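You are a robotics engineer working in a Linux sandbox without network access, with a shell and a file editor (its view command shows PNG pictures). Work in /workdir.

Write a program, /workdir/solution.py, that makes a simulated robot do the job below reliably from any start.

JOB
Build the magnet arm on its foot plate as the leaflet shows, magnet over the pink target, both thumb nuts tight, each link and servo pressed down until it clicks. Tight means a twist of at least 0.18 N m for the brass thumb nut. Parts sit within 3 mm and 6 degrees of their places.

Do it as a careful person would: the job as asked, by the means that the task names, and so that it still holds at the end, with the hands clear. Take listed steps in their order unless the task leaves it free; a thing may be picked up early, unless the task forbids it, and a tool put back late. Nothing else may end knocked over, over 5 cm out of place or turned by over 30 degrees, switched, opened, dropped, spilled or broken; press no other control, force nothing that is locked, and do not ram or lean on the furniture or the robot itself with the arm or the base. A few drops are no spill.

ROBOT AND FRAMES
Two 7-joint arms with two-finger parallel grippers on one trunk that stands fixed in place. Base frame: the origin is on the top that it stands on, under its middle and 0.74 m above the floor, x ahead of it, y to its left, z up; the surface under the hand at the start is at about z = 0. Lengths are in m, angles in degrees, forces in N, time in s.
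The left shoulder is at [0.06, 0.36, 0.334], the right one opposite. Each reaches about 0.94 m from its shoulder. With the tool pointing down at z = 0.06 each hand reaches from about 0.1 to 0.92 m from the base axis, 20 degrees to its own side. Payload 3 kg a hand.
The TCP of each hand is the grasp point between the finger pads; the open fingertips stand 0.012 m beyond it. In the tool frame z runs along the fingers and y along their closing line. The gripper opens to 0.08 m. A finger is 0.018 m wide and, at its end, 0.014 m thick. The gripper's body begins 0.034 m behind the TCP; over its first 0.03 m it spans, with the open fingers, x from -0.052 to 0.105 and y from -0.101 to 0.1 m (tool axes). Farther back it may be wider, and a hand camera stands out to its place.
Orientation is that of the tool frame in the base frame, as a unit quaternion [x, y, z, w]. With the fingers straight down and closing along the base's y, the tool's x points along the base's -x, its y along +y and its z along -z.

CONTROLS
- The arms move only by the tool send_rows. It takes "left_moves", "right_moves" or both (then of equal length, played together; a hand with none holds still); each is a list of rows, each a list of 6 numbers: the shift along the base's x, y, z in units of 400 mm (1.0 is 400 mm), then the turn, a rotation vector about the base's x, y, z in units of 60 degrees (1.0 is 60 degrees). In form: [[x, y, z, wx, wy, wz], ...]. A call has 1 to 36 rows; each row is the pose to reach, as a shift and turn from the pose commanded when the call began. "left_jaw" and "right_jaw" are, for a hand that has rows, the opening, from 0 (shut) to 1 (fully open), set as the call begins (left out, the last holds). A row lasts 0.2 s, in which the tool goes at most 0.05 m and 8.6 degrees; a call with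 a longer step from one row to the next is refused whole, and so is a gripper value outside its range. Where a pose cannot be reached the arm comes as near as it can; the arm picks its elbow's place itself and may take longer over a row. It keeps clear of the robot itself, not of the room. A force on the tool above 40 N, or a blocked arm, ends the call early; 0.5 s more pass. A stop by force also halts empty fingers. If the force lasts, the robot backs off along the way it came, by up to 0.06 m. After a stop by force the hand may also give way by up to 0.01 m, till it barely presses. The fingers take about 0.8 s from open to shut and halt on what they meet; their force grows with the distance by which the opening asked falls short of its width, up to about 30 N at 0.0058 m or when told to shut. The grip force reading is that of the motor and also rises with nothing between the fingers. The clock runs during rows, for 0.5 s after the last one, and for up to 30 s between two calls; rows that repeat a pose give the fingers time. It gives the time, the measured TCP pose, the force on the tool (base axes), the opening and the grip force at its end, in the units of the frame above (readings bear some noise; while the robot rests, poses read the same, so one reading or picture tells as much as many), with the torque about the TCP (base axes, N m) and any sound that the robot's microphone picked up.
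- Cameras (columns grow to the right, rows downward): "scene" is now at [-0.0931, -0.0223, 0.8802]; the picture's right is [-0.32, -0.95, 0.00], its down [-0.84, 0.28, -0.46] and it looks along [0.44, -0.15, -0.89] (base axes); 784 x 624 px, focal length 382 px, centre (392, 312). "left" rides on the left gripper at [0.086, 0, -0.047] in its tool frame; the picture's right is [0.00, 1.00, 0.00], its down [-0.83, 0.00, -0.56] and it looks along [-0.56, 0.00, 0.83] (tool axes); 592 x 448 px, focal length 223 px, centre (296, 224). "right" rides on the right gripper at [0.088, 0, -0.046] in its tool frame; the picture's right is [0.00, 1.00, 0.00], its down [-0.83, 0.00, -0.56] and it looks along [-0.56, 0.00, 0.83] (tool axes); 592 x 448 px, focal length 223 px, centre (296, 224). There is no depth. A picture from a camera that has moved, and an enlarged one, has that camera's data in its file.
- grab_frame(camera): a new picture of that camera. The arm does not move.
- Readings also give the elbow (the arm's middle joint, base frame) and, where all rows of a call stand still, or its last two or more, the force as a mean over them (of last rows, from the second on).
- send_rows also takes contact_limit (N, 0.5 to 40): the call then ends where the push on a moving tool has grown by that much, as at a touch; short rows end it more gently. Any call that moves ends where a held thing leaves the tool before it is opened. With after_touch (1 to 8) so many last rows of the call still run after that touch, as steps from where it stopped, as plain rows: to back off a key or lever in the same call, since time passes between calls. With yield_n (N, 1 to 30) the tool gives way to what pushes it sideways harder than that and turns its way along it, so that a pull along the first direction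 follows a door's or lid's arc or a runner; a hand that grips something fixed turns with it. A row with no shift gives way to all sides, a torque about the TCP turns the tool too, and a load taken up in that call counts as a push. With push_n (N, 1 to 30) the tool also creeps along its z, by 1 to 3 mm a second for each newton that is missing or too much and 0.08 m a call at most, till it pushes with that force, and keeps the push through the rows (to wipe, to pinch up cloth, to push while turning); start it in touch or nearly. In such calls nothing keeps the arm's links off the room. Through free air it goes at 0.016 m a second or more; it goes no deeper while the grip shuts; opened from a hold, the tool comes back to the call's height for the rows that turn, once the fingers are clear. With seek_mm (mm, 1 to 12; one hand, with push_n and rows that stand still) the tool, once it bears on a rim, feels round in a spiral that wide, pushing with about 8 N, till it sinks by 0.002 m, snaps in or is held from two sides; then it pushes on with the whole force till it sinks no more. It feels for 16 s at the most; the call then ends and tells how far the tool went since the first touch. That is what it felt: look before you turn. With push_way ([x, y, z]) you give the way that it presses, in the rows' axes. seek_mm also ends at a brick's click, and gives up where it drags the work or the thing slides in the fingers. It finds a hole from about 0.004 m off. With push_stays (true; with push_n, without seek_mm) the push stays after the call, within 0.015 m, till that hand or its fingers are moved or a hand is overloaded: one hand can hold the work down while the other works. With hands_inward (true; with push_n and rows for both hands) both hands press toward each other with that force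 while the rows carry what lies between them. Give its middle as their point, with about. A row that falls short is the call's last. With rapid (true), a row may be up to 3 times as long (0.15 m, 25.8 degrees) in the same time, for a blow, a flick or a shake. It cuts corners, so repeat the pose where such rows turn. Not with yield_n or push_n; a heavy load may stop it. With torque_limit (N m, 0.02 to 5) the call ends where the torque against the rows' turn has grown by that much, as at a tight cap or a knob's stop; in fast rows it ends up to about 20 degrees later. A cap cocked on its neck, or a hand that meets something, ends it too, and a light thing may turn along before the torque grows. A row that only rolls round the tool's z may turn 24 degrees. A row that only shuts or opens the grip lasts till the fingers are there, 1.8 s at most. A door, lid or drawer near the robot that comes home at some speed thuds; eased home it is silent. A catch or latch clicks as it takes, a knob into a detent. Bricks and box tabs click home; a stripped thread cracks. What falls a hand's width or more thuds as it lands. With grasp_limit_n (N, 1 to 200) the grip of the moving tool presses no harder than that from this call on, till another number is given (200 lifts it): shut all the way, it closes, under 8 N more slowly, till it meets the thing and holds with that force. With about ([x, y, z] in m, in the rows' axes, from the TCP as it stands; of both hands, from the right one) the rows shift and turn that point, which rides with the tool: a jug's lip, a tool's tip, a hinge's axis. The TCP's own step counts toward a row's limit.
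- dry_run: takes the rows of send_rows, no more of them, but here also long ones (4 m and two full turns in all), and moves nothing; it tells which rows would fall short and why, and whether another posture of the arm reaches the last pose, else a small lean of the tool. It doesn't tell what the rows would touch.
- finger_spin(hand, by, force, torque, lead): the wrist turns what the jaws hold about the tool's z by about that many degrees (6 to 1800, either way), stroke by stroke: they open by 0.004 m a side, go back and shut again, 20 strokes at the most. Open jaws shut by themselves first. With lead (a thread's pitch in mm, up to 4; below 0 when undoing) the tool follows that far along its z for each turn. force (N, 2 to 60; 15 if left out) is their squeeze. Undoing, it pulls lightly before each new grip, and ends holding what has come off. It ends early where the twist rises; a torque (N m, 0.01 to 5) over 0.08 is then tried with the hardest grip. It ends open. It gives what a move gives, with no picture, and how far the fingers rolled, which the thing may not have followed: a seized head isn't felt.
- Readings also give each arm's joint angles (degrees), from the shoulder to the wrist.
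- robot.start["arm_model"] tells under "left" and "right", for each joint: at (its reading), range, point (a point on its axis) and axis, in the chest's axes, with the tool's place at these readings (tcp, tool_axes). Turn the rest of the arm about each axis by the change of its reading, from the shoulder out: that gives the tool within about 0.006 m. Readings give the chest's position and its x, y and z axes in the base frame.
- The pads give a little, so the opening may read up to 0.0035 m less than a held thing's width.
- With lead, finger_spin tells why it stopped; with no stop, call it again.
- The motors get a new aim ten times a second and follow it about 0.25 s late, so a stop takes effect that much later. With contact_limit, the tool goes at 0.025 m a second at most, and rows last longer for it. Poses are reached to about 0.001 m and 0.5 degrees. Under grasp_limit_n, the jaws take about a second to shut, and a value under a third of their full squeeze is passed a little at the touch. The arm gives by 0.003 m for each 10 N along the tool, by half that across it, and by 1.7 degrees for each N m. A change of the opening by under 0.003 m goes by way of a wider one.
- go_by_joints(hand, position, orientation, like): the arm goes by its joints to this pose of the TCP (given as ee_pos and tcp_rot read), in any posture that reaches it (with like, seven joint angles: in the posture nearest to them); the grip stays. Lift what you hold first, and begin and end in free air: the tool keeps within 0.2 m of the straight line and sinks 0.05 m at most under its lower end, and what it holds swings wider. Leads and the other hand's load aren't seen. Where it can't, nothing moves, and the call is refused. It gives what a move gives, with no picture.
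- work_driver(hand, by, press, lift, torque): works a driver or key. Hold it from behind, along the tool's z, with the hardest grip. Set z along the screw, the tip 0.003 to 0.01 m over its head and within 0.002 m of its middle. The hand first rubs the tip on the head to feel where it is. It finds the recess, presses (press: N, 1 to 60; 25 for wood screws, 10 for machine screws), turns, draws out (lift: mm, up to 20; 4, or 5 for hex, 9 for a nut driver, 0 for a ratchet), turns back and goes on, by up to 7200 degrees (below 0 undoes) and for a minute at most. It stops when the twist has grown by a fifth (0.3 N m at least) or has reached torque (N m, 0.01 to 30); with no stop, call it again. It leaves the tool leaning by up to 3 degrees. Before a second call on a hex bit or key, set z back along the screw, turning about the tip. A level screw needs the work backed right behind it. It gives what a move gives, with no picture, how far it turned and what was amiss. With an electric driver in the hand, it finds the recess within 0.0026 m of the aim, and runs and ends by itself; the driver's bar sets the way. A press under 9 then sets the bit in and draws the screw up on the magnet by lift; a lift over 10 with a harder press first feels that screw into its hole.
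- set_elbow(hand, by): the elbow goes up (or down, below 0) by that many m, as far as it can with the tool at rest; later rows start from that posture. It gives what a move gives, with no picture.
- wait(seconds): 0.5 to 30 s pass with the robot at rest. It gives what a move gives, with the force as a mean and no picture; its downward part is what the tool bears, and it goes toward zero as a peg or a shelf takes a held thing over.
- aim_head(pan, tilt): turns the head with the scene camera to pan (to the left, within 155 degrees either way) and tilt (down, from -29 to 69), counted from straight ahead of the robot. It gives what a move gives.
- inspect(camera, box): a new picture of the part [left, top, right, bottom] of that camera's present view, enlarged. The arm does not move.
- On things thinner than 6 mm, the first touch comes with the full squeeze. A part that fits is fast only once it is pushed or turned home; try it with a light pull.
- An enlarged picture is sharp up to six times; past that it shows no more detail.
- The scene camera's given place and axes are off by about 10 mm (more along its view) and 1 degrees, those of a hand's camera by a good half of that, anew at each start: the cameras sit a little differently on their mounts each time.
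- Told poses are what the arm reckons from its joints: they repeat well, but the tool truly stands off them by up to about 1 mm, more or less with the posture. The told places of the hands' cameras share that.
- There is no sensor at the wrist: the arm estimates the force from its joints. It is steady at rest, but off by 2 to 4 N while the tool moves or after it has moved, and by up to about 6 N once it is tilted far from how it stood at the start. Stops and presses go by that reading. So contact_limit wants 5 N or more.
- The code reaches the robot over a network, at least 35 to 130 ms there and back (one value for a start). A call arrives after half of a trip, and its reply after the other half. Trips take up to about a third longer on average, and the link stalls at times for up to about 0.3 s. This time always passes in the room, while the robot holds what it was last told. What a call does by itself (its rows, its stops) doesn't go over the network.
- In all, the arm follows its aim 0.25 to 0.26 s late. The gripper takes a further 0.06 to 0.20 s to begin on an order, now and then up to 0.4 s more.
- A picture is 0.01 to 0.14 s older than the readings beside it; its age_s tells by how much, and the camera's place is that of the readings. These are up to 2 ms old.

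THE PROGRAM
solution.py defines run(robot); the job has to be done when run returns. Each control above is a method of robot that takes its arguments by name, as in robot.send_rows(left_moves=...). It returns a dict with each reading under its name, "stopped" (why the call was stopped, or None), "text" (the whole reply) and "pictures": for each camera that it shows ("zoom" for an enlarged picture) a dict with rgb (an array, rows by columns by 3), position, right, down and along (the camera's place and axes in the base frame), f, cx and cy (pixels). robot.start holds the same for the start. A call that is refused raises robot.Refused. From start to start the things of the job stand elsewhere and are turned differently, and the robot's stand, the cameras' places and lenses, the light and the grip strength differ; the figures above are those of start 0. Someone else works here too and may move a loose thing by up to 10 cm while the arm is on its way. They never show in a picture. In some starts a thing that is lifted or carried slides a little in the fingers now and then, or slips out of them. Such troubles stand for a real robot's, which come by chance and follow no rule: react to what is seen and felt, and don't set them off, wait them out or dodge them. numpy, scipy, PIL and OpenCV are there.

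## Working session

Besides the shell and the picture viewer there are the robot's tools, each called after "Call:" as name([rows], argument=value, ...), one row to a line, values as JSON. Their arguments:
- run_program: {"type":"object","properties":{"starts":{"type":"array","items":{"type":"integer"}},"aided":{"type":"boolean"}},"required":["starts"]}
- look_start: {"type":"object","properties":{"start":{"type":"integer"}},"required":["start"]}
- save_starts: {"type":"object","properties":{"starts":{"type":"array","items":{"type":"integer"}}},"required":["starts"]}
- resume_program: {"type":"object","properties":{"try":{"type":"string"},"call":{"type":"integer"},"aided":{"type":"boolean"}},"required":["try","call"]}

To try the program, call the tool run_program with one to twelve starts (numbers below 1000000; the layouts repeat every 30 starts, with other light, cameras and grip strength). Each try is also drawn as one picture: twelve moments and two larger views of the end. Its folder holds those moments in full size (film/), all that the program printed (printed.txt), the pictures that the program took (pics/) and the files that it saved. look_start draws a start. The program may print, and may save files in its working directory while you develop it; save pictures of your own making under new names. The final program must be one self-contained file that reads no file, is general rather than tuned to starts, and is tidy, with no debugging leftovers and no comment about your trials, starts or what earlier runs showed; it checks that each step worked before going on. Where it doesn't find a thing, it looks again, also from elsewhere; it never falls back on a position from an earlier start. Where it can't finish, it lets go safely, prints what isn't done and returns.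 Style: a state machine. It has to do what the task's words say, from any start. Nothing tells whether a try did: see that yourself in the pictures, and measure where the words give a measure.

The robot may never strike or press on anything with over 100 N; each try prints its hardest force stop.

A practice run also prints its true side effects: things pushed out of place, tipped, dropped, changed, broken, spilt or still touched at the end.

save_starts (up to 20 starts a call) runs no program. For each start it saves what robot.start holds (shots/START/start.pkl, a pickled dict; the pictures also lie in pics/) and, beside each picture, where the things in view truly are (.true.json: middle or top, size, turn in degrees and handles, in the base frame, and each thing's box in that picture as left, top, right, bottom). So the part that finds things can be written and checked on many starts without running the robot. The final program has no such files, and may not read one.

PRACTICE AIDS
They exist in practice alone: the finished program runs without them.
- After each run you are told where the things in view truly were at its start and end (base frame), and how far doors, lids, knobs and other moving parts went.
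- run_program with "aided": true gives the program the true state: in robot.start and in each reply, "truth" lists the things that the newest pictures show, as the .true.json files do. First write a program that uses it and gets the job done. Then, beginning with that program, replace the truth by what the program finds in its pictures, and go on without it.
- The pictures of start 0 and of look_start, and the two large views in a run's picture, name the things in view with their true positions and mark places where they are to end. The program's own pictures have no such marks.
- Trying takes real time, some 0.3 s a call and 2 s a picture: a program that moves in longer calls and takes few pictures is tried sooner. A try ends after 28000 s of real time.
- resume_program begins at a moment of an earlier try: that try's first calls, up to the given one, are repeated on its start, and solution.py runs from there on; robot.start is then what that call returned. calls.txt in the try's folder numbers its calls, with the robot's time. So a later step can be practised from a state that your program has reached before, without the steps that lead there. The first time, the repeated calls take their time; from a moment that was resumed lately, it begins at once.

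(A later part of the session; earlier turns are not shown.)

```bash
cd /workdir; cat src/a_geometry.py src/b_kinematics.py src/c_shapes.py
```

```text
import math
from collections import Counter
from dataclasses import dataclass, field, replace
from enum import Enum, auto

import cv2
import numpy as np
from scipy.ndimage import correlate1d
from scipy.optimize import least_squares
from scipy.spatial import ConvexHull, cKDTree
from scipy.spatial.distance import cdist
from scipy.spatial.transform import Rotation

MM = 0.001
UP = np.array([0.0, 0.0, 1.0])
SIDES = {"left": 1, "right": -1}
class Debug:  #D
    def __getattr__(self, name): return lambda *a, **k: None  #D
DEV = [Debug()]  #D


# ---------------------------------------------------------------- rigid motions

def frame(position=(0, 0, 0), rotation=None):
    """A pose as a 4 x 4 matrix."""
    pose = np.eye(4)
    pose[:3, 3] = position
    if rotation is not None:
        pose[:3, :3] = rotation
    return pose


def turn(axis, degrees):
    """A pose that turns about the axis 'x', 'y' or 'z'."""
    return frame(rotation=Rotation.from_euler(axis, degrees, degrees=True).as_matrix())


def twist(six):
    """The pose for a shift and a rotation vector."""
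    return frame(six[:3], Rotation.from_rotvec(six[3:]).as_matrix())


def untwist(pose):
    return np.r_[pose[:3, 3], Rotation.from_matrix(pose[:3, :3]).as_rotvec()]


def inverse(pose):
    return frame(-pose[:3, :3].T @ pose[:3, 3], pose[:3, :3].T)


def carry(pose, points):
    """Points given in the frame `pose`, in the frame around it."""
    return np.asarray(points, float) @ pose[:3, :3].T + pose[:3, 3]


def raised(pose, height):
    return frame(height * UP) @ pose


def backed(pose, distance):
    """A tool pose drawn back along its fingers."""
    return pose @ frame(-distance * UP)


def heading(pose):
    """Direction of a pose's x axis on the table, in degrees."""
    return math.degrees(math.atan2(pose[1, 0], pose[0, 0]))


def gap(a, b):
    """Distance (m) and angle (degrees) between two poses."""
    six = untwist(inverse(a) @ b)
    return np.linalg.norm(six[:3]), math.degrees(np.linalg.norm(six[3:]))


def unit(vectors):
    vectors = np.asarray(vectors, float)
    return vectors / np.maximum(np.linalg.norm(vectors, axis=-1, keepdims=True), 1e-12)


def dot(a, b):
    return np.sum(a * b, axis=-1)


def tool_down(position, yaw):
    """A tool pose with the fingers straight down and the camera's side toward `yaw`."""
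    return frame(position) @ turn("z", yaw) @ turn("x", 180)


def level(pose):
    """The upright pose at the same place and heading."""
    return frame(pose[:3, 3]) @ turn("z", heading(pose))


def thinned(points, spacing):
    """The numbers of the first points in each cell of a grid."""
    cells = np.floor(points / spacing).astype(np.int64) @ 4099 ** np.arange(points.shape[1])
    return np.unique(cells, return_index=True)[1]


# ---------------------------------------------------------------- kinematics

def spin(axis, angles):
    """Rotation matrices about one axis, for an array of angles (radians)."""
    k = np.cross(np.eye(3), axis)
    angles = np.asarray(angles)[..., None, None]
    return np.eye(3) + np.sin(angles) * k + (1 - np.cos(angles)) * (k @ k)


def rotate(matrices, vectors):
    return (matrices @ vectors[..., None])[..., 0]


def angle_about(axis, a, b):
    """The turn about `axis` that takes direction a to direction b."""
    return np.arctan2(dot(np.cross(a, b), axis), dot(a, b) - dot(a, axis) * dot(b, axis))


def two_angles(first, second, a, b, branch):
    """Turns about two square axes with spin(first) spin(second) a = b; nan where none exist."""
    along_first, along_second = dot(b, first), dot(a, second)
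    with np.errstate(invalid="ignore"):
        across = branch * np.sqrt(dot(a, a) - along_first ** 2 - along_second ** 2)
    between = (along_first[..., None] * first + along_second[..., None] * second
               + across[..., None] * np.cross(first, second))
    return angle_about(first, between, b), angle_about(second, a, between)


class Kinematics:
    """One arm's joints, from the model that the robot reports. Angles are in degrees."""

    def __init__(self, model, chest):
        self.zero = np.array(model["at"])
        self.low, self.high = np.array(model["range"]).T
        self.point = carry(chest, model["point"])
        self.axis = unit(np.array(model["axis"]) @ chest[:3, :3].T)
        self.tool = chest @ frame(model["tcp"], np.array(model["tool_axes"]).T)
        self.shoulder = self.point[0]

    def forward(self, joints):
        """For postures (n x 7): the joints' places (n x 7 x 3) and the tool poses (n x 4 x 4)."""
        angles = np.radians(np.atleast_2d(joints) - self.zero)
        moved = np.tile(np.eye(4), (len(angles), 1, 1))
        places = []
        for k in range(7):
            places.append(moved[:, :3, :3] @ self.point[k] + moved[:, :3, 3])
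            step = np.tile(np.eye(4), (len(angles), 1, 1))
            step[:, :3, :3] = spin(self.axis[k], angles[:, k])
            step[:, :3, 3] = self.point[k] - step[:, :3, :3] @ self.point[k]
            moved = moved @ step
        return np.stack(places, 1), moved @ self.tool

    def postures(self, pose):
        """Postures within the joints' ranges that reach a pose, sampled along the last joint."""
        axis, shoulder, elbow, wrist = self.axis, self.shoulder, self.point[3], self.point[4]
        whole = pose @ inverse(self.tool)
        a7 = np.radians(np.arange(self.low[6] + 1, self.high[6], 2.0) - self.zero[6])
        back7 = spin(axis[6], -a7)
        reach = carry(whole, rotate(back7, wrist - self.point[6]) + self.point[6]) - shoulder
        upper, fore = shoulder - elbow, wrist - elbow
        cosine = (dot(upper, upper) + dot(fore, fore) - dot(reach, reach)) / (
            2 * np.linalg.norm(upper) * np.linalg.norm(fore))
        straight = angle_about(axis[3], fore, upper)
        with np.errstate(invalid="ignore"):
            a4 = straight - np.sign(straight) * np.arccos(cosine)
        turn4 = spin(axis[3], a4)
        before = rotate(turn4.transpose(0, 2, 1), upper) + elbow - wrist
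        unturned = whole[:3, :3] @ back7
        after = rotate(unturned.transpose(0, 2, 1), -reach)
        found = []
        for wrist_branch in (1, -1):
            a5, a6 = two_angles(axis[4], axis[5], after, before, wrist_branch)
            ball = unturned @ (turn4 @ spin(axis[4], a5) @ spin(axis[5], a6)).transpose(0, 2, 1)
            for shoulder_branch in (1, -1):
                third = np.broadcast_to(axis[2], reach.shape)
                a1, a2 = two_angles(axis[0], axis[1], third, ball @ axis[2], shoulder_branch)
                rest = (spin(axis[0], a1) @ spin(axis[1], a2)).transpose(0, 2, 1) @ ball
                a3 = angle_about(axis[2], axis[1], rest @ axis[1])
                found.append(np.stack([a1, a2, a3, a4, a5, a6, a7], 1))
        joints = np.degrees(np.concatenate(found)) + self.zero
        joints = joints[np.isfinite(joints).all(1)]
        joints = (joints - self.low) % 360 + self.low
        return joints[(joints < self.high).all(1)]


# ---------------------------------------------------------------- shapes

def ring(radius, x=0.0, y=0.0, sides=28, phase=0.0):
    angles = np.radians(phase) + np.arange(sides) * 2 * np.pi / sides
    return np.c_[x + radius * np.cos(angles), y + radius * np.sin(angles)]


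def arc(radius, x, y, first, last, steps=5):
    angles = np.radians(np.linspace(first, last, steps + 1))
    return np.c_[x + radius * np.cos(angles), y + radius * np.sin(angles)]


def span(x0, x1, y0, y1, corners=(0, 0, 0, 0)):
    """A rectangle; `corners` are radii, counter-clockwise from (x1, y1)."""
    pieces = []
    for k, (x, y, sx, sy) in enumerate(((x1, y1, 1, 1), (x0, y1, -1, 1), (x0, y0, -1, -1), (x1, y0, 1, -1))):
        r = corners[k]
        pieces.append(arc(r, x - sx * r, y - sy * r, 90 * k, 90 * k + 90) if r else [[x, y]])
    return np.concatenate(pieces).astype(float)


def oblong(length, width, x=0.0, radius=0):
    return span(x - length / 2, x + length / 2, -width / 2, width / 2, (radius,) * 4)


class Prism:
    """An outline with holes (mm), drawn out along one axis. `soft` is its edges' radius."""

    ORDER = {"z": [0, 1, 2], "y": [0, 2, 1], "x": [1, 2, 0]}

    def __init__(self, paint, outline, low, high, axis="z", holes=(), soft=0.0):
        self.paint, self.soft = paint, soft * MM
        self.low, self.high = sorted((low * MM, high * MM))
        self.axes = np.eye(3)[self.ORDER[axis]]
        self.loops = [np.asarray(outline) * MM] + [np.asarray(hole)[::-1] * MM for hole in holes]
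        self.a = np.concatenate(self.loops)
        self.b = np.concatenate([np.roll(loop, -1, 0) for loop in self.loops])
        self.before = np.concatenate([np.roll(loop, 1, 0) for loop in self.loops])

    def lift(self, flat, height):
        return np.c_[flat, np.full(len(flat), height)] @ self.axes

    def corners(self):
        return np.r_[self.lift(self.loops[0], self.low), self.lift(self.loops[0], self.high)]

    def covers(self, flat):
        x, y = flat[:, :1], flat[:, 1:2]
        (ax, ay), (bx, by) = self.a.T, self.b.T
        straddles = (ay > y) != (by > y)
        left = x < ax + (y - ay) * (bx - ax) / np.where(by == ay, 1.0, by - ay)
        return (straddles & left).sum(1) % 2 == 1

    def contains(self, points):
        local = points @ self.axes.T
        return (local[:, 2] > self.low) & (local[:, 2] < self.high) & self.covers(local)

    def hides(self, points, eye):
        """Which points are hidden from the eye by this prism."""
        start = points @ self.axes.T
        ray = self.axes @ eye - start
        with np.errstate(divide="ignore", invalid="ignore"):
            near = (np.r_[self.a.min(0), self.low] - start) / ray
            far = (np.r_[self.a.max(0), self.high] - start) / ray
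            enter, leave = np.minimum(near, far).max(1), np.maximum(near, far).min(1)
            hidden = (enter <= leave) & (leave > 0) & (enter < 1)
            start, ray, side = start[hidden], ray[hidden], self.b - self.a
            dx, dy = self.a[:, 0] - start[:, :1], self.a[:, 1] - start[:, 1:2]
            cross = ray[:, :1] * side[:, 1] - ray[:, 1:2] * side[:, 0]
            t = (dx * side[:, 1] - dy * side[:, 0]) / cross
            s = (dx * ray[:, 1:2] - dy * ray[:, :1]) / cross
            z = start[:, 2:] + t * ray[:, 2:]
            hit = ((t > 0) & (s >= 0) & (s <= 1) & (z > self.low) & (z < self.high)).any(1)
            for height in (self.low, self.high):
                t = (height - start[:, 2]) / ray[:, 2]
                hit |= (t > 0) & self.covers(start + t[:, None] * ray)
        hidden[hidden] = hit
        return hidden

    def edges(self):
        """Rows of: the two ends, the two faces' normals, edge radius, and whether the faces meet smoothly."""
        def outward(a, b):
            return self.lift(unit(b - a)[:, ::-1] * (1, -1), 0.0)

        side, previous = outward(self.a, self.b), outward(self.before, self.a)
        axis, none = np.tile(self.axes[2], (len(side), 1)), np.zeros(len(side))
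        smooth = dot(side, previous) > 0.88
        convex = dot(previous, self.lift(self.b - self.a, 0.0)) < 0
        rims = [np.c_[self.lift(self.a, height), self.lift(self.b, height), side, sign * axis, none + self.soft, none]
                for height, sign in ((self.low, -1), (self.high, 1))]
        uprights = np.c_[self.lift(self.a, self.low), self.lift(self.a, self.high), side, previous,
                         self.soft * (convex & ~smooth), smooth]
        return np.concatenate(rims + [uprights])

    def skin(self, step):
        """Points just outside the faces."""
        def ticks(low, high):
            count = math.ceil((high - low) / step)
            return low + (np.arange(count) + 0.5) * (high - low) / count

        flat = np.stack(np.meshgrid(*map(ticks, self.a.min(0), self.a.max(0))), -1).reshape(-1, 2)
        flat = flat[self.covers(flat)]
        rim = np.concatenate([a + np.outer(ticks(0, math.dist(a, b)), unit(b - a))
                              + 0.03 * MM * unit(b - a)[::-1] * (1, -1) for a, b in zip(self.a, self.b)])
        return np.concatenate([self.lift(flat, self.low - 0.03 * MM), self.lift(flat, self.high + 0.03 * MM)]
                              + [self.lift(rim, height) for height in ticks(self.low, self.high)])


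class Shape:
    """A union of prisms, with painted points on its skin and points along the edges that a camera can see."""

    STEP = 0.7 * MM

    def __init__(self, *prisms, grain=2 * MM):
        self.prisms = prisms
        self.corners = np.concatenate([prism.corners() for prism in prisms])
        self.low, self.high = self.corners.min(0), self.corners.max(0)
        self.middle = (self.low + self.high) / 2
        self.radius = np.linalg.norm(self.corners - self.middle, axis=1).max()
        table = np.concatenate([prism.edges() for prism in prisms])
        counts = np.maximum(1, np.round(np.linalg.norm(table[:, 3:6] - table[:, :3], axis=1) / self.STEP)).astype(int)
        self.edge = np.repeat(np.arange(len(table)), counts)
        self.share = np.concatenate([(np.arange(n) + 0.5) / n for n in counts])
        self.table = table
        self.keep(self.creases())
        skins = [prism.skin(grain) for prism in prisms]
        skins = [skin[self.paints_at(skin) == ""] for skin in skins]
        self.skin = np.concatenate(skins)
        self.paints = np.repeat([prism.paint for prism in prisms], list(map(len, skins)))
        cloud = np.r_[self.points, self.skin]
        self.cloud = cloud[thinned(cloud, 2.5 * grain)]

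    def keep(self, chosen):
        self.edge, self.share = self.edge[chosen], self.share[chosen]
        rows = self.table[self.edge]
        self.points = rows[:, :3] + self.share[:, None] * (rows[:, 3:6] - rows[:, :3])
        self.tangents = unit(rows[:, 3:6] - rows[:, :3])
        self.first, self.second = rows[:, 6:9], rows[:, 9:12]
        self.soft, self.smooth = rows[:, 12], rows[:, 13] > 0

    def paints_at(self, points):
        paints = np.full(len(points), "", object)
        for prism in self.prisms:
            paints[prism.contains(points)] = prism.paint
        return paints

    def creases(self):
        """Which edge points are neither buried nor on a flat seam between prisms of one paint."""
        self.keep(slice(None))
        across = np.where(self.smooth[:, None], np.cross(self.first, self.tangents), self.second)
        around = np.stack([self.paints_at(self.points + 0.04 * MM * (i * self.first + j * across))
                           for i in (1, -1) for j in (1, -1)], 1)
        solid = (around != "").sum(1)
        kinds = np.array([len(set(row) - {""}) for row in around])
        self.inset = solid > 1
        wanted = (solid < 4) & (self.smooth | (solid != 2) | (kinds > 1))
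        self.table[self.edge[wanted & self.inset & ~self.smooth], 12] = 0.0
        return wanted

    def hides(self, points, eye):
        hidden = np.zeros(len(points), bool)
        for prism in self.prisms:
            hidden[~hidden] = prism.hides(points[~hidden], eye)
        return hidden

    def seen_from(self, eye, every=1):
        """The edge points visible from an eye (own frame): their numbers and places."""
        chosen = np.arange(0, len(self.points), every)
        sight = unit(eye - self.points[chosen])
        one, two = dot(sight, self.first[chosen]), dot(sight, self.second[chosen])
        outline = one * two < 0
        wanted = outline | (~self.smooth[chosen] & (np.minimum(one, two) > 0))
        chosen, sight, outline = chosen[wanted], sight[wanted], outline[wanted]
        bisector = self.first[chosen] + self.second[chosen]
        clear = ~self.hides(self.points[chosen] + 0.25 * MM * sight + 0.01 * MM * bisector, eye)
        sideways = unit(np.cross(sight, self.tangents[chosen]))
        sideways *= np.sign(dot(sideways, bisector))[:, None]
        bulge = np.where(outline[:, None], sideways, unit(bisector))
        points = self.points[chosen] + self.soft[chosen, None] * (bulge - bisector)
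        return chosen[clear], points[clear]
```

```bash
cd /workdir; cat src/d_parts.py
```

```text
# ---------------------------------------------------------------- the kit (sizes in mm)

def notched(x0, x1, top, axle_x, axle_z, corners):
    """A side plate with a slot, open below, for a servo's axle."""
    outline = span(x0, x1, 0, top, (0, 0) + corners)
    slot = np.r_[[[axle_x - 7.4, 0]], arc(7.4, axle_x, axle_z, 180, 0, 10), [[axle_x + 7.4, 0]]]
    return np.r_[outline[:8], slot, outline[8:]]


def joint_servo(length, width, height, axle_z, axle_y, label):
    return Shape(
        Prism("black", oblong(length, width), 0, height, soft=0.9),
        Prism("steel", ring(7, 0, axle_z), -axle_y, axle_y, "y", soft=0.4),
        Prism("black", ring(2.1, 0, axle_z, 16), -axle_y - 0.1, axle_y + 0.1, "y"),
        Prism("steel", span(*label), -length / 2 - 0.1, length / 2 + 0.1, "x"))


def thumb_nut(rim):
    return Shape(Prism("yellow", ring(6.5), 0, 5, holes=[ring(2.8, sides=20)], soft=0.5),
                 Prism("yellow", rim, 5, 16, holes=[ring(2.8, sides=20)]))


@dataclass(eq=False)
class Grip:
    """The tool's pose in a part's frame, the width between the pads, how much less it is liked,
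    and whether the part can be seated with it or only moved about on the table."""
    pose: np.ndarray
    width: float
    cost: float
    seats: bool

    @property
    def opening(self):
        return min(self.width + 14 * MM, 0.08)


def grips(x, z, width, yaws, cost=0.0, seats=True, leans=(0, 15, -15, 30, -30, 45, -45)):
    """Grips from above, straight and leaning about the closing line with the fingertips no lower."""
    pad = frame((0, 0, 4 * MM))
    found = []
    for lean in leans:
        lift = 8 * (math.cos(math.radians(lean)) - 1) + 9 * abs(math.sin(math.radians(lean)))
        found += [Grip(tool_down((x * MM, 0, (z + lift) * MM), yaw) @ pad @ turn("y", lean) @ inverse(pad),
                       width * MM, cost + abs(lean) / 5, seats) for yaw in yaws]
    return found


ALONG, ACROSS, ANY_WAY = (0, 180), (90, 270), range(0, 360, 30)


@dataclass(eq=False)
class Kind:
    """A kind of thing. Its frame stands on its foot; `folds` is how often it repeats in a turn."""
    name: str
    paint: str
    folds: int
    shape: Shape
    grips: list = ()

    def alike(self, pose):
        """Poses in which the thing looks and fits the same."""
        count = min(self.folds, 12)
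        return [pose @ turn("z", 360 * k / count) for k in range(count)]


PLATE = Kind("foot plate", "pink", 1, Shape(
    Prism("wood", span(-72, 172.2, -49.9, 49.9), 0, 12, soft=0.4),
    Prism("pink", ring(24.1, 137.3, sides=48), 12, 12.1, holes=[ring(15.2, 137.3, sides=48)]),
    Prism("pink", ring(6, 137.3), 12, 12.1),
    *[Prism("yellow", ring(6.2, x, sides=6, phase=30), 12, 45.4) for x in (-43, 43)],
    *[Prism("steel", ring(2.5, x, sides=16), 45.4, 57.7, soft=1) for x in (-43, 43)],
    *[Prism("steel", ring(4.3, x, y, 16), 12, 12.7, soft=0.3) for x in (-62.3, 162.4) for y in (-40.1, 40.1)]))

CARD = Kind("leaflet", "white", 1, Shape(
    Prism("white", [(0, 0), (193, 0), (135, 265)], -210, 210, "x"), grain=6 * MM))

BLOCK = Kind("wood block", "wood", 4, Shape(Prism("wood", oblong(50, 50), 0, 50, holes=[ring(3.4, sides=16)])))

BASE_SERVO = Kind("base servo", "black", 2, Shape(
    Prism("black", oblong(46, 32), 0, 38, soft=0.9),
    Prism("black", oblong(104.2, 22, radius=5.2), 32.5, 36, holes=[ring(2.8, x, sides=20) for x in (-43, 43)]),
    Prism("steel", ring(11.1), 38, 40.1),
    Prism("steel", oblong(14, 8), 40.1, 47, soft=0.8),
), grips(0, 27, 32, ALONG) + grips(0, 38, 32, ALONG, cost=2) + grips(0, 53, 14, ACROSS, cost=9))

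NUT = Kind("brass thumb nut", "yellow", 18, thumb_nut(ring(1, sides=36) * np.tile([[13.1], [12.4]], (18, 1))),
           grips(0, 17.5, 26, ANY_WAY, leans=[0]) + grips(0, 17.5, 26, ANY_WAY, seats=False, leans=[-40, -20, 20, 40]))

TURNTABLE = Kind("grey turntable", "grey", 2, Shape(
    Prism("grey", ring(27.5, sides=40), 0, 9, holes=[oblong(14.7, 8.7)]),
    Prism("grey", oblong(42.3, 34.2), 9, 21, holes=[oblong(37.3, 29.3)]),
), grips(0, 22.5, 34.4, ALONG) + grips(0, 22.5, 42.3, ACROSS, cost=2)
    + grips(0, 14.5, 55, (-45, -25, 25, 45, 135, 155, 205, 225), cost=5))

SHOULDER_SERVO = Kind("shoulder servo", "black", 2, joint_servo(36, 28, 52, 38, 18.4, (-11.2, 11.2, 20.6, 32)),
                      grips(0, 40, 36, ACROSS) + grips(0, 40, 36.8, ALONG, cost=3))

RED_LINK = Kind("red link", "red", 2, Shape(
    *[Prism("red", notched(-18, 18, 97, 0, 12, (4.2, 4.2)), 14.4 * s, 17.4 * s, "y") for s in (-1, 1)],
    *[Prism("red", oblong(36, 34.8), low, high) for low, high in ((26.3, 30.5), (60.3, 64.3), (94.1, 97))],
    Prism("red", oblong(36, 34.8), 97, 109, holes=[oblong(30.9, 22.9)], soft=0.6),
), grips(0, 100, 34.8, ALONG) + grips(0, 103, 36, ACROSS, cost=1))

ELBOW_SERVO = Kind("elbow servo", "black", 2, joint_servo(30, 22, 42, 31, 15.5, (-8.1, 8.1, 15.7, 27.1)),
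                   grips(0, 31, 30, ACROSS) + grips(0, 31, 31, ALONG, cost=3))

YELLOW_LINK = Kind("yellow link", "yellow", 1, Shape(
    *[Prism("yellow", notched(-71, 71, 24, -41, 10, (4.8, 0)), 11.4 * s, 14.45 * s, "y") for s in (-1, 1)],
    Prism("yellow", oblong(142, 28.9), 21, 24),
    Prism("yellow", oblong(17.8, 11.8, 57), 24, 35.8, soft=0.7),
), grips(-23, 17, 28.8, [180]) + grips(-23, 17, 28.8, [0], cost=2) + grips(-59, 17, 28.8, ALONG, cost=6)
    + grips(10, 17, 28.8, ALONG, seats=False) + grips(40, 24, 28.8, ALONG, cost=3, seats=False)
    + grips(57, 37.5, 17.8, ACROSS, cost=6, seats=False))

BRACKET = Kind("blue magnet bracket", "blue", 1, Shape(
    Prism("blue", span(-34.5, 34.5, -15, 15, (7.9, 0, 0, 7.9)), 0, 12,
          holes=[oblong(18.9, 12.9, -19.5), ring(9.5, 19.5)]),
), grips(-17, 14.5, 30, ALONG) + grips(0, 14.5, 69, ACROSS, cost=5) + grips(15, 14.5, 30, ALONG, cost=3, seats=False))

COIL = Kind("red magnet coil", "red", 360, Shape(
    Prism("white", ring(8.6), 0, 2.7, soft=0.4),
    Prism("red", ring(8.85), 2.7, 42.2),
    Prism("white", ring(13.65), 42.2, 52.6, holes=[ring(3.2, sides=20)], soft=0.4),
), grips(0, 55.5, 27, ANY_WAY))

CORE = Kind("steel magnet core", "steel", 6, Shape(
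    Prism("steel", ring(3, sides=20), 0, 75),
    Prism("steel", ring(7.55, sides=6, phase=30), 75, 85.8, soft=0.4),
), grips(0, 88.5, 13.1, range(30, 390, 60)))

# From afar the nut's knurl is lost, and the core's shaft mirrors the wood so that only its head stands out.
PLAIN_NUT = Kind(NUT.name, "yellow", 360, thumb_nut(ring(12.8)))
CORE_IN_BLOCK = Kind(CORE.name, "white", 4, Shape(
    *BLOCK.shape.prisms, Prism("wood", ring(3, sides=20), 50, 79), Prism("white", ring(7.1), 79, 89.8)))


class Finish(Enum):
    """What makes a part fast once it is in its seat."""
    REST = auto()
    CLICK = auto()
    TIGHTEN = auto()


@dataclass(eq=False)
class Step:
    """A step of the leaflet. The part seats at (x, z) of the part of step `on`, after sliding `depth` down."""
    kind: Kind
    on: int
    x: float
    z: float
    depth: float
    finish: Finish = Finish.REST

    @property
    def seat(self):
        return frame((self.x * MM, 0, self.z * MM))


STEPS = (
    Step(PLATE, 0, 0, 0, 0),
    Step(BASE_SERVO, 0, 0, 12.9, 12.5),
    Step(NUT, 0, -43, 48.9, 9, Finish.TIGHTEN),
    Step(NUT, 0, 43, 48.9, 9, Finish.TIGHTEN),
    Step(TURNTABLE, 1, 0, 40, 7),
    Step(SHOULDER_SERVO, 4, 0, 9, 12, Finish.CLICK),
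    Step(RED_LINK, 5, 0, 26, 26, Finish.CLICK),
    Step(ELBOW_SERVO, 6, 0, 97, 12, Finish.CLICK),
    Step(YELLOW_LINK, 7, 41, 21, 21, Finish.CLICK),
    Step(BRACKET, 8, 76.5, 24, 12),
    Step(COIL, 9, 19.5, -30.2, 42.2),
    Step(CORE, 10, 0, -22.4, 75),
)


@dataclass(eq=False)
class Thing:
    kind: Kind
    pose: np.ndarray

    @property
    def shape(self):
        return self.kind.shape

    @property
    def middle(self):
        return carry(self.pose, self.shape.middle)

    @property
    def corners(self):
        return carry(self.pose, self.shape.corners)

    @property
    def upright(self):
        return self.pose[2, 2] > 0.99
```

```bash
cd /workdir; cat src/e_fitting.py src/f_body.py src/g_rig.py src/h_space.py
```

```text
# ---------------------------------------------------------------- pictures and pose fitting

class View:
    """A picture with its camera's pose (x right, y down, z along the view)."""

    def __init__(self, picture, correction=np.eye(4)):
        axes = np.array([picture[name] for name in ("right", "down", "along")]).T
        self.told = frame(picture["position"], Rotation.from_matrix(axes).as_matrix())
        self.pose = self.told @ correction
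        self.rgb = picture["rgb"]
        self.f, self.centre = picture["f"], np.array([picture["cx"], picture["cy"]]) - 0.5
        self.size = np.array(self.rgb.shape[1::-1])
        self.smooth = cv2.GaussianBlur(self.rgb.astype(np.float32), (0, 0), 1.0)
        self.brightness = float(np.median(self.smooth[::4, ::4]))

    @property
    def eye(self):
        return self.pose[:3, 3]

    def pixels(self, points):
        local = (np.asarray(points) - self.eye) @ self.pose[:3, :3]
        return self.centre + self.f * local[..., :2] / np.maximum(local[..., 2:], 1e-3)

    def shows(self, pixels, margin=0):
        return ((pixels >= margin) & (pixels < self.size - 1 - margin)).all(-1)

    def scale(self, point):
        """Pixels for each metre at a point."""
        return self.f / max((point - self.eye) @ self.pose[:3, 2], 1e-3)

    def box_around(self, points, margin):
        """The part of this picture, in its own proportions, that shows the points."""
        pixels = np.clip(self.pixels(points), 0, self.size)
        low, high = pixels.min(0), pixels.max(0)
        extent = high - low + 2 * margin * self.scale(np.mean(points, 0))
        half = self.size * np.clip((extent / self.size).max(), 1 / 6, 1) / 2
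        middle = np.clip((low + high) / 2, half, self.size - half)
        return np.r_[middle - half, middle + half]

    def covered(self, things, spheres):
        """The pixels taken by some things and spheres (centre and radius). The plate's board counts as table."""
        mask = np.zeros(self.rgb.shape[:2], np.uint8)
        outlines = [carry(thing.pose, prism.corners()) for thing in things for prism in thing.shape.prisms
                    if prism is not PLATE.shape.prisms[0]]
        globe = unit([way for way in np.ndindex(3, 3, 3) if way != (1, 1, 1)] - np.ones(3)) * 1.05
        for corners in outlines + [sphere[:3] + sphere[3] * globe for sphere in spheres]:
            if ((corners - self.eye) @ self.pose[:3, 2]).min() > 0.01:
                cv2.fillConvexPoly(mask, cv2.convexHull(np.round(self.pixels(corners)).astype(np.int32)), 1)
        return mask


def sample(image, pixels):
    pixels = pixels.astype(np.float32)
    return cv2.remap(image, pixels[..., 0], pixels[..., 1], cv2.INTER_LINEAR, borderMode=cv2.BORDER_REPLICATE)


def hidden_by(things, points, eye):
    points = points + 0.3 * MM * unit(eye - points)
    hidden = np.zeros(len(points), bool)
    for thing in things:
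        back = inverse(thing.pose)
        hidden[~hidden] = thing.shape.hides(carry(back, points[~hidden]), carry(back, eye))
    return hidden


@dataclass
class Fit:
    """A fitted pose; the share of the shape's edges that the picture shows; how firmly they fix the pose."""
    pose: np.ndarray
    score: float = 0.0
    weight: np.ndarray = field(default_factory=lambda: np.zeros((6, 6)))
    count: int = 0  #D


class EdgeMatch:
    """A shape's visible edge points in a view, with the picture's edges found across each."""

    def __init__(self, view, shape, pose, reach, blockers=(), most=900):
        every = max(1, int(len(shape.points) / (3 * most)), int(2.5 / (view.scale(pose[:3, 3]) * shape.STEP)))
        chosen, points = shape.seen_from(carry(inverse(pose), view.eye), every)
        world = carry(pose, points)
        wanted = view.shows(view.pixels(world), 3)
        wanted[wanted] = ~hidden_by(blockers, world[wanted], view.eye)
        self.view, self.chosen, self.points = view, chosen[wanted], points[wanted]
        self.origin = view.pixels(world[wanted])
        step = view.pixels(carry(pose, self.points + 0.1 * MM * shape.tangents[self.chosen])) - self.origin
        self.across = unit(step)[:, ::-1] * (1, -1)
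        if len(self.points):
            self.find_edges(int(reach) + 2, unit(step))

    def find_edges(self, reach, along):
        offsets = np.arange(-reach - 1, reach + 2)
        lines = self.origin[:, None] + offsets[:, None] * self.across[:, None]
        taps = [sample(self.view.smooth, lines + shift * along[:, None]) for shift in (-2, 0, 2)]
        profile = sum(taps) / 3
        slope = np.linalg.norm(profile[:, 2:] - profile[:, :-2], axis=2) / 2
        drift = np.linalg.norm(taps[2] - taps[0], axis=2)[:, 2:-2] / 4
        left, mid, right = slope[:, :-2], slope[:, 1:-1], slope[:, 2:]
        peak = (mid > left) & (mid >= right)
        self.offsets = offsets[2:-2] + 0.5 * (left - right) / np.minimum(left - 2 * mid + right, -1e-9) * peak
        faint = 0.02 * (profile[:, 2:-2].mean(2) + 0.25 * self.view.brightness + 5)
        self.strength = peak * mid ** 2 / (mid ** 2 + faint ** 2 + (3 * drift) ** 2)

    def shifts(self, pose):
        return dot(self.view.pixels(carry(pose, self.points)) - self.origin, self.across)

    def pull(self, pose, width):
        """For each point: how far the picture's edge lies from it (pixels), and how much that counts."""
        apart = self.offsets - self.shifts(pose)[:, None]
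        votes = self.strength * np.exp(-0.5 * (apart / width) ** 2)
        total = votes.sum(1)
        return (votes * apart).sum(1) / (total + 1e-9), total / (total + 0.35)

    def slopes(self, pose):
        """Change of each point's shift with a small motion of the shape in its own frame."""
        to_camera = inverse(self.view.pose) @ pose
        local = carry(to_camera, self.points)
        gradient = np.c_[self.across, -dot(self.across, local[:, :2]) / local[:, 2]] * self.view.f / local[:, 2:]
        gradient = gradient @ to_camera[:3, :3]
        return np.c_[gradient, np.cross(self.points, gradient)]

    def score(self, pose, width):
        apart = self.offsets - self.shifts(pose)[:, None]
        return float((self.strength * np.exp(-0.5 * (apart / width) ** 2)).max(1).mean())


def stiffness(pose, shift, tilt, axes=np.eye(3)):
    """A prior on a pose: spreads of its shift (mm) and turn (degrees) along `axes`, in its own frame."""
    own = pose[:3, :3].T @ axes
    prior = np.zeros((6, 6))
    prior[:3, :3] = own @ np.diag((np.array(shift) * MM) ** -2.0) @ own.T
    prior[3:, 3:] = own @ np.diag(np.radians(tilt) ** -2.0) @ own.T
    return prior


def fit_pose(view, shape, guess, reach, prior, blockers=(), most=900):
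    """Moves a shape until its edges lie on the picture's, searching `reach` metres around the guess."""
    pose, scale = guess, view.scale(carry(guess, shape.middle))
    width = max(reach * scale / 1.5, 1.5)
    widths = list(np.geomspace(width, 1.2, 2 + int(math.log(width / 1.2) / math.log(1.8))))
    for width in widths:
        match = EdgeMatch(view, shape, pose, 3 * width, blockers, most if width < 3 else most // 2)
        if len(match.points) < 15:
            return Fit(guess)
        for _ in range(6):
            error, trust = match.pull(pose, width)
            slopes = match.slopes(pose)
            weight = trust * min(1.0, 60 / len(trust)) / (0.5 * width) ** 2
            normal = slopes.T @ (weight[:, None] * slopes)
            step = np.linalg.solve(normal + prior, slopes.T @ (weight * error) - prior @ untwist(inverse(guess) @ pose))
            pose = pose @ twist(step)
    return Fit(pose, match.score(pose, max(1.0, 0.2 * MM * scale)), normal, len(trust))


# ---------------------------------------------------------------- the robot's body

def spheres(points, radius):
    return np.c_[points, np.full(len(points), radius)]


def rod(a, b, radius):
    return spheres(np.linspace(a, b, 2 + int(math.dist(a, b) / (0.6 * radius))), radius)


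MAST = np.r_[rod((0, 0, 0), (0, 0, 0.06), 0.047), rod((-0.03, 0, 0.1), (0.04, 0, 0.1), 0.04),
             rod((0, 0, 0.1), (-0.12, 0, 0.75), 0.028)]
PARKED = np.array([0.0, -28.5, 0.0, 104.0, 0.0, 104.5, 0.0])


def arm_foot(kinematics):
    column = [(0, 0, 0, 76), (0, 0, 35, 73), (0, 0, 70, 67)] + [(0, 0, z, 61) for z in range(100, 340, 25)]
    heel = [(x, y, 15, 62) for x in (-30, -70, -100) for y in (-35, 35)]
    return np.array(column + heel) * MM + np.r_[kinematics.shoulder[:2], 0, 0]


def arm_links(kinematics, joints, opening=0.08):
    """Spheres on an arm, from its shoulder to its fingertips."""
    (shoulder, _, upper, elbow, wrist, _, flange), tool = (result[0] for result in kinematics.forward(joints))
    sideways = 0.065 * unit(spin(UP, math.radians(joints[0] - kinematics.zero[0])) @ kinematics.axis[1])
    hand = [((0, -0.07, -0.07), (0, 0.07, -0.07), 0.045), ((0.06, 0, -0.07), (0.08, 0, -0.07), 0.035)]
    hand += [((0, side * (opening / 2 + 0.008), 0.003), (0, side * (opening / 2 + 0.018), -0.034), 0.017)
             for side in (-1, 1)]
    return np.concatenate([rod(shoulder - sideways, shoulder + sideways, 0.066), rod(shoulder, upper, 0.07),
                           rod(upper, elbow, 0.075), rod(elbow, wrist, 0.07), rod(wrist, flange, 0.06),
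                           rod(flange, carry(tool, (0, 0, -0.1)), 0.055)]
                          + [rod(*carry(tool, ends), radius) for *ends, radius in hand])


def gripper_boxes(opening):
    """Corners of boxes around the gripper's half on the +y side: the finger from its tip up, then the rest."""
    half = opening / MM / 2
    return MM * np.array([((-9, half, -4), (9, half + 15, 12)), ((-11, half, -13), (11, half + 23, -4)),
                          ((-13, half, -34), (13, half + 31, -13)), ((-21, -1, -100), (21, 102, -34)),
                          ((-53, -1, -80), (0, 17, -44)), ((0, -1, -95), (107, 15, -47)),
                          ((-26, -1, -155), (26, 102, -100)), ((-47, -1, -260), (47, 47, -90))])


class Fingers(Shape):
    """The fingers, somewhat enlarged. They only hide things, so they need no edge points."""

    def __init__(self, opening):
        half = opening / MM / 2 - 1
        self.prisms = [Prism("black", span(-wide, wide, *sorted((side * half, side * (half + thick)))), low, high)
                       for side in (-1, 1) for wide, thick, low, high in ((11, 18, -10, 14), (13, 32, -34, -6))]
        self.prisms.append(Prism("white", oblong(40, 204), -100, -33))


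# ---------------------------------------------------------------- the robot's controls

class Trouble(Exception):
    """Something did not go as planned; the state machine looks again and decides anew."""


class Rig:
    """The robot's calls, with its newest readings."""

    def __init__(self, robot):
        self.robot, self.readings, self.clicks = robot, robot.start, 0
        chest = frame(robot.start["chest position"], np.array(robot.start["chest axes"]).T)
        self.arms = [Arm(self, hand, chest) for hand in SIDES]
        self.head = Head(self, "scene")
        self.feet = np.concatenate([MAST] + [arm_foot(arm.kinematics) for arm in self.arms])

    def call(self, control, **arguments):
        try:
            reply = getattr(self.robot, control)(**arguments)
        except self.robot.Refused as refusal:
            DEV[0].call(control, arguments, None)  #D
            raise Trouble(f"{control} was refused: {refusal}") from None
        DEV[0].call(control, arguments, reply)  #D
        if "clock" in reply:
            self.readings = reply
        self.clicks += any(line.startswith("heard") and ("snap" in line or "click" in line)
                           for line in reply["text"].splitlines())
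        return reply

    def body(self):
        return np.concatenate([self.feet] + [arm_links(arm.kinematics, arm.joints, arm.width) for arm in self.arms])

    def other(self, arm):
        return next(other for other in self.arms if other is not arm)


class Camera:
    """A camera, with the correction that its told pose needs."""

    def __init__(self, rig, name):
        self.rig, self.name, self.correction = rig, name, np.eye(4)
        self.lens = View(rig.readings["pictures"][name])

    def told(self):
        return self.lens.told

    def blinkers(self):
        """What rides along with the camera and hides things from it."""
        return []

    def look(self, points=None, margin=0.0):
        """A new picture, enlarged on some points if given."""
        if points is None:
            return View(self.rig.call("grab_frame", camera=self.name)["pictures"][self.name], self.correction)
        self.lens.pose = self.told() @ self.correction
        box = [int(round(edge)) for edge in self.lens.box_around(points, margin)]
        return View(self.rig.call("inspect", camera=self.name, box=box)["pictures"]["zoom"], self.correction)


class Head(Camera):
    def aim(self, pan, tilt):
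        self.rig.call("aim_head", pan=pan, tilt=tilt)
        self.lens = self.look()


@dataclass
class Load:
    """What a hand holds: its kind, its pose in the tool frame and its width between the pads."""
    kind: Kind
    pose: np.ndarray
    width: float


class Arm(Camera):
    """One arm with its gripper and camera."""

    def __init__(self, rig, hand, chest):
        super().__init__(rig, hand)
        self.kinematics = Kinematics(rig.readings["arm_model"][hand], chest)
        self.mount = inverse(self.pose) @ self.lens.told
        self.load = None

    def read(self, name):
        return np.array(self.rig.readings[f"{self.name}_{name}"])

    @property
    def pose(self):
        return frame(self.read("ee_pos"), Rotation.from_quat(self.read("tcp_rot")).as_matrix())

    @property
    def joints(self):
        return self.read("joint angles")

    @property
    def width(self):
        return float(self.read("grip_width"))

    @property
    def parked(self):
        return np.abs(self.joints - PARKED).max() < 12

    @property
    def held(self):
        return Thing(self.load.kind, self.pose @ self.load.pose)

    def told(self):
        return self.pose @ self.mount

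    def blinkers(self, pose=None):
        return [Thing(Kind("fingers", "black", 2, Fingers(self.width)), self.pose if pose is None else pose)]

    def move(self, control, **arguments):
        """Runs a control that moves the arm, and tells why it was stopped, if it was."""
        stopped = self.rig.call(control, **arguments)["stopped"] or ""
        if self.load and ("left the tool" in stopped or self.width < self.load.width - 4 * MM):
            kind, self.load = self.load.kind, None
            raise Trouble(f"the {kind.name} slipped out of the {self.name} hand")
        return stopped

    def rows(self, rows, jaw=None, **options):
        """Sends rows of shifts (m) and rotation vectors (radians) in the base's axes."""
        options[f"{self.name}_moves"] = (np.array(rows) / np.repeat([0.4, math.pi / 3], 3)).tolist()
        if jaw is not None:
            options[f"{self.name}_jaw"] = float(np.clip(jaw / 0.08, 0, 1))
        return self.move("send_rows", **options)

    def stay(self, count, **options):
        return self.rows(np.zeros((count, 6)), **options)

    def jaws(self, width):
        self.stay(1, jaw=width)

    def way_to(self, pose):
        here = self.pose
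        return np.r_[pose[:3, 3] - here[:3, 3], Rotation.from_matrix(pose[:3, :3] @ here[:3, :3].T).as_rotvec()]

    def shift(self, way, speed=0.15, **options):
        """Goes straight by a shift and turn."""
        way = np.r_[way, 0, 0, 0][:6]
        count = max(1, math.ceil(np.linalg.norm(way[:3]) / (0.2 * speed)), math.ceil(np.linalg.norm(way[3:]) / 0.14))
        pieces = math.ceil(count / 36)
        shares = np.linspace(0, 1 / pieces, math.ceil(count / pieces) + 1)[1:]
        for _ in range(pieces):
            stopped = self.rows(shares[:, None] * way, **options)
            if stopped:
                break
        return stopped

    def glide(self, pose, speed=0.15):
        """Goes straight through free air to a pose."""
        stopped = self.shift(self.way_to(pose), speed)
        distance, angle = gap(self.pose, pose)
        if stopped or distance > 0.012 or angle > 5:
            raise Trouble(f"the {self.name} hand did not get through: {stopped}")

    def trim(self, pose, point=(0, 0, 0)):
        """Nudges the tool until a point that rides with it stands over its place at `pose`."""
        for _ in range(4):
            off = carry(pose, point) - carry(self.pose, point)
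            if np.linalg.norm(off[:2]) < 0.25 * MM:
                break
            self.shift(0.6 * off * (1, 1, 0))

    def swing(self, joints, pose):
        """Goes by the joints to a posture."""
        stopped = self.move("go_by_joints", hand=self.name, position=pose[:3, 3].tolist(), like=joints.tolist(),
                            orientation=Rotation.from_matrix(pose[:3, :3]).as_quat().tolist())
        if stopped:
            raise Trouble(f"the {self.name} arm was stopped: {stopped}")


# ---------------------------------------------------------------- keeping clear of things

def box_room(points, radii, boxes):
    """The least distance between some spheres and some boxes, below zero where they overlap."""
    beyond = np.maximum(boxes[:, :1] - points, points - boxes[:, 1:])
    distance = np.linalg.norm(np.maximum(beyond, 0), axis=2) + np.minimum(beyond.max(2), 0)
    return (distance - radii).min(initial=0.1)


def table_room(pose, opening):
    """How well the gripper clears the table. Its fingertips may come nearer than the rest of it."""
    boxes = gripper_boxes(opening) * [[[1, 0, 1], [1, 1, 1]]]
    boxes[:, 0, 1] = -boxes[:, 1, 1]
    lowest = pose[2, 3] + (boxes * pose[2, :3]).min(1).sum(1)
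    return min(4 * lowest[0] - 2 * MM, lowest[1:].min() - MM)


def lift_of(kind):
    """How far a thing is first lifted straight up. The core has to leave its block."""
    return 0.06 if kind is CORE else 0.025


@dataclass
class Access:
    """How an arm reaches both ends of a straight stroke: how awkward that is, and its posture at the far end."""
    cost: float
    joints: np.ndarray


class Space:
    """Spheres on everything that one arm has to keep clear of while the other is parked, and the side wall."""

    def __init__(self, arm, obstacles, wall):
        self.arm, self.kinematics, self.wall, self.known = arm, arm.kinematics, wall, {}
        self.robot = np.r_[arm.rig.feet, arm_links(arm.rig.other(arm).kinematics, PARKED)]
        self.spheres = np.r_[obstacles, self.robot]
        self.tree = cKDTree(obstacles[obstacles[:, 2] > 0.02, :3])

    def hand_room(self, pose, opening, load=None):
        """How far the gripper and its load stay from the things, the table and the wall."""
        middle = carry(pose, (0, 0, -0.09))
        near = self.spheres[np.linalg.norm(self.spheres[:, :3] - middle, axis=1) - self.spheres[:, 3] < 0.24]
        local = carry(inverse(pose), near[:, :3])
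        local[:, 1] = np.abs(local[:, 1])
        close = (np.abs(local) - near[:, 3:] < (0.13, 0.125, 0.32)).all(1) & (local[:, 2] - near[:, 3] < 0.035)
        body = carry(pose, [(x, y, z) for x in (-0.05, 0.07) for y in (-0.1, 0.1) for z in (-0.11, 0)])
        room = min(box_room(local[close], near[close, 3], gripper_boxes(opening)),
                   table_room(pose, opening), body[:, 1].min() - self.wall - 0.02)
        if load:
            shape, place = load.kind.shape, pose @ load.pose
            room = min(room, carry(place, shape.corners)[:, 2].min(),
                       box_room(carry(inverse(place), near[:, :3]), near[:, 3], np.array([[shape.low, shape.high]])))
        return room

    def arm_room(self, places, poses):
        """For many postures: how far the arm from elbow to wrist stays from the things, the table and the wall."""
        upper, elbow, wrist, flange = (places[:, k] for k in (2, 3, 4, 6))
        sideways = 0.07 * unit(np.cross(poses[:, :3, 2], flange - wrist))
        points = np.stack([upper, flange, wrist - sideways, wrist + sideways]
                          + [elbow + share * (wrist - elbow) for share in np.linspace(0, 1, 7)], 1)
        radii = np.r_[0.08, 0.06, 0.06, 0.06, 0.1, np.full(6, 0.075)]
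        things = self.tree.query(points, distance_upper_bound=0.15)[0] - 0.008
        robot = (cdist(points.reshape(-1, 3), self.robot[:, :3]) - self.robot[:, 3]).min(1).reshape(things.shape)
        room = np.minimum(np.minimum(things, robot), np.minimum(points[..., 2], points[..., 1] - self.wall - 0.01))
        return (room - radii).min(1)

    def postures(self, pose, like=None):
        """Postures that reach a pose with room to spare, and how awkward each is."""
        kinematics = self.kinematics
        joints = kinematics.postures(pose)
        margin = np.minimum(joints - kinematics.low, kinematics.high - joints)
        cost = (np.maximum(0, 12 - margin) ** 2).sum(1) / 12 + np.maximum(0, 50 - joints[:, 3]) / 2
        cost += np.abs(joints[:, [0, 2, 4]]) @ (0.01, 0.03, 0.04)
        if like is not None:
            cost += 0.15 * np.abs(joints - like).max(1)
        wanted = [k for k in np.argsort(cost)[:80] if margin[k].min() > 2]
        joints, cost = joints[wanted], cost[wanted]
        if not len(joints):
            return joints, cost
        places, poses = kinematics.forward(joints)
        room = self.arm_room(places, poses)
        cost += 30 * np.maximum(0, 0.45 - places[:, 3, 2]) + 200 * np.maximum(0, 0.02 - room)
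        return joints[room > 0], cost[room > 0]

    def nearest_posture(self, pose, like):
        joints, cost = self.postures(pose, like)
        return joints[cost.argmin()] if len(joints) else None

    def access(self, near, far, opening):
        """The best way to make the straight stroke between two tool poses, or None."""
        key = np.round(np.r_[near, far] * 2000).astype(int).tobytes(), opening
            self.known[key] = self.work_out_access(near, far, opening)

    def work_out_access(self, near, far, opening):
        room = 1.0
        for share in (0, 0.25, 0.6, 1):
            room = min(room, self.hand_room(near + share * (far - near), opening))
            if room < 0.5 * MM:
                return None
        (at_near, near_cost), (at_far, far_cost) = self.postures(near), self.postures(far)
        apart = np.abs(at_near[:, None] - at_far).max(2, initial=0)
        cost = near_cost[:, None] + 0.5 * far_cost + 0.02 * apart
        cost = np.where(apart < 15 + 250 * gap(near, far)[0], cost, np.inf)
        if not np.isfinite(cost).any():
            return None
        return Access(cost.min() + max(0, 8 - room / MM) ** 2 / 8, at_far[cost.min(0).argmin()])

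    def way_is_clear(self, first, last):
        """Whether the joint-wise straight way between two postures has room."""
        count = 5 + int((np.abs(last - first) * (1, 1, 0.7, 0.8, 0.4, 0.5, 0.3)).max() / 2)
        places, poses = self.kinematics.forward(np.linspace(first, last, count)[1:-1])
        from_ends = np.minimum(*(np.linalg.norm(poses[:, :3, 3] - poses[k, :3, 3], axis=1) for k in (0, -1)))
        return (self.arm_room(places, poses).min() > -0.005
                and all(self.hand_room(pose, self.arm.width, self.arm.load) > min(0.012, 0.004 + 0.15 * far)
                        for pose, far in zip(poses, from_ends)))

    def climb(self, pose, height, opening, load):
        """The corners of a clear way from a pose up to a height, if need be with a step aside first; or None."""
        rises = np.arange(0.03, height - pose[2, 3] + 0.029, 0.03)
        asides = [np.zeros(3)] + [far * turn("z", yaw)[:3, 0] + 0.02 * UP
                                  for far in (0.04, 0.09) for yaw in (180, 135, 225, 90, 270, 45, 315, 0)]
        for aside in asides if len(rises) else ():
            foot = frame(aside) @ pose
            poses = [raised(foot, rise) for rise in rises]
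            if aside.any():
                poses += [frame(share * aside) @ pose for share in (0.3, 0.65, 1)]
            if all(self.hand_room(at, opening, load) > MM for at in poses):
                return [foot] * int(aside.any()) + [raised(foot, max(0, height - foot[2, 3]))]
        return None if len(rises) else []

    def can_lift(self, pose, grip, kind):
        load = Load(kind, inverse(grip.pose), grip.width)
        return self.climb(raised(pose, lift_of(kind)), pose[2, 3] + 0.26, grip.width, load) is not None

    def way(self, goal, joints):
        """The lowest clear way to a pose and posture: the corners up, the posture to swing to, the corners down."""
        arm, start = self.arm, self.arm.pose
        for height in min(start[2, 3], goal[2, 3]) + np.array([0, 0.04, 0.08, 0.12, 0.17, 0.22, 0.28, 0.35, 0.45]):
            up, down = (self.climb(pose, height, arm.width, arm.load) for pose in (start, goal))
            if up is None or down is None:
                continue
            first = self.nearest_posture(up[-1], arm.joints) if up else arm.joints
            last = self.nearest_posture(down[-1], joints) if down else joints
            if first is not None and last is not None and np.abs(last - joints).max() < 70 and self.way_is_clear(first, last):
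                return up, last, down[::-1] + [goal]
        raise Trouble(f"there is no clear way for the {arm.name} arm")

    def travel(self, goal, joints=None):
        """Takes the hand to a pose and posture: up, across by the joints, and down, all clear of the things."""
        arm = self.arm
        if joints is None:
            joints = self.nearest_posture(goal, arm.joints)
        if joints is None:
            raise Trouble(f"the {arm.name} hand cannot reach its goal")
        if gap(arm.pose, goal)[0] < 0.02 and np.abs(arm.joints - joints).max() < 15:
            return arm.glide(goal, 0.1)
        up, last, down = self.way(goal, joints)
        for pose in up:
            arm.glide(pose)
        hops = np.linspace(arm.joints, last, 1 + math.ceil(max(np.abs(last - arm.joints)[:6].max(), 1) / 45))[1:]
        for hop, pose in zip(hops[:-1], self.kinematics.forward(hops)[1]):
            arm.swing(hop, pose)
        arm.swing(last, down[0])
        for pose in down[1:]:
            arm.glide(pose)

    def park(self):
        if not self.arm.parked:
            self.travel(self.kinematics.forward(PARKED)[1][0], PARKED)
```

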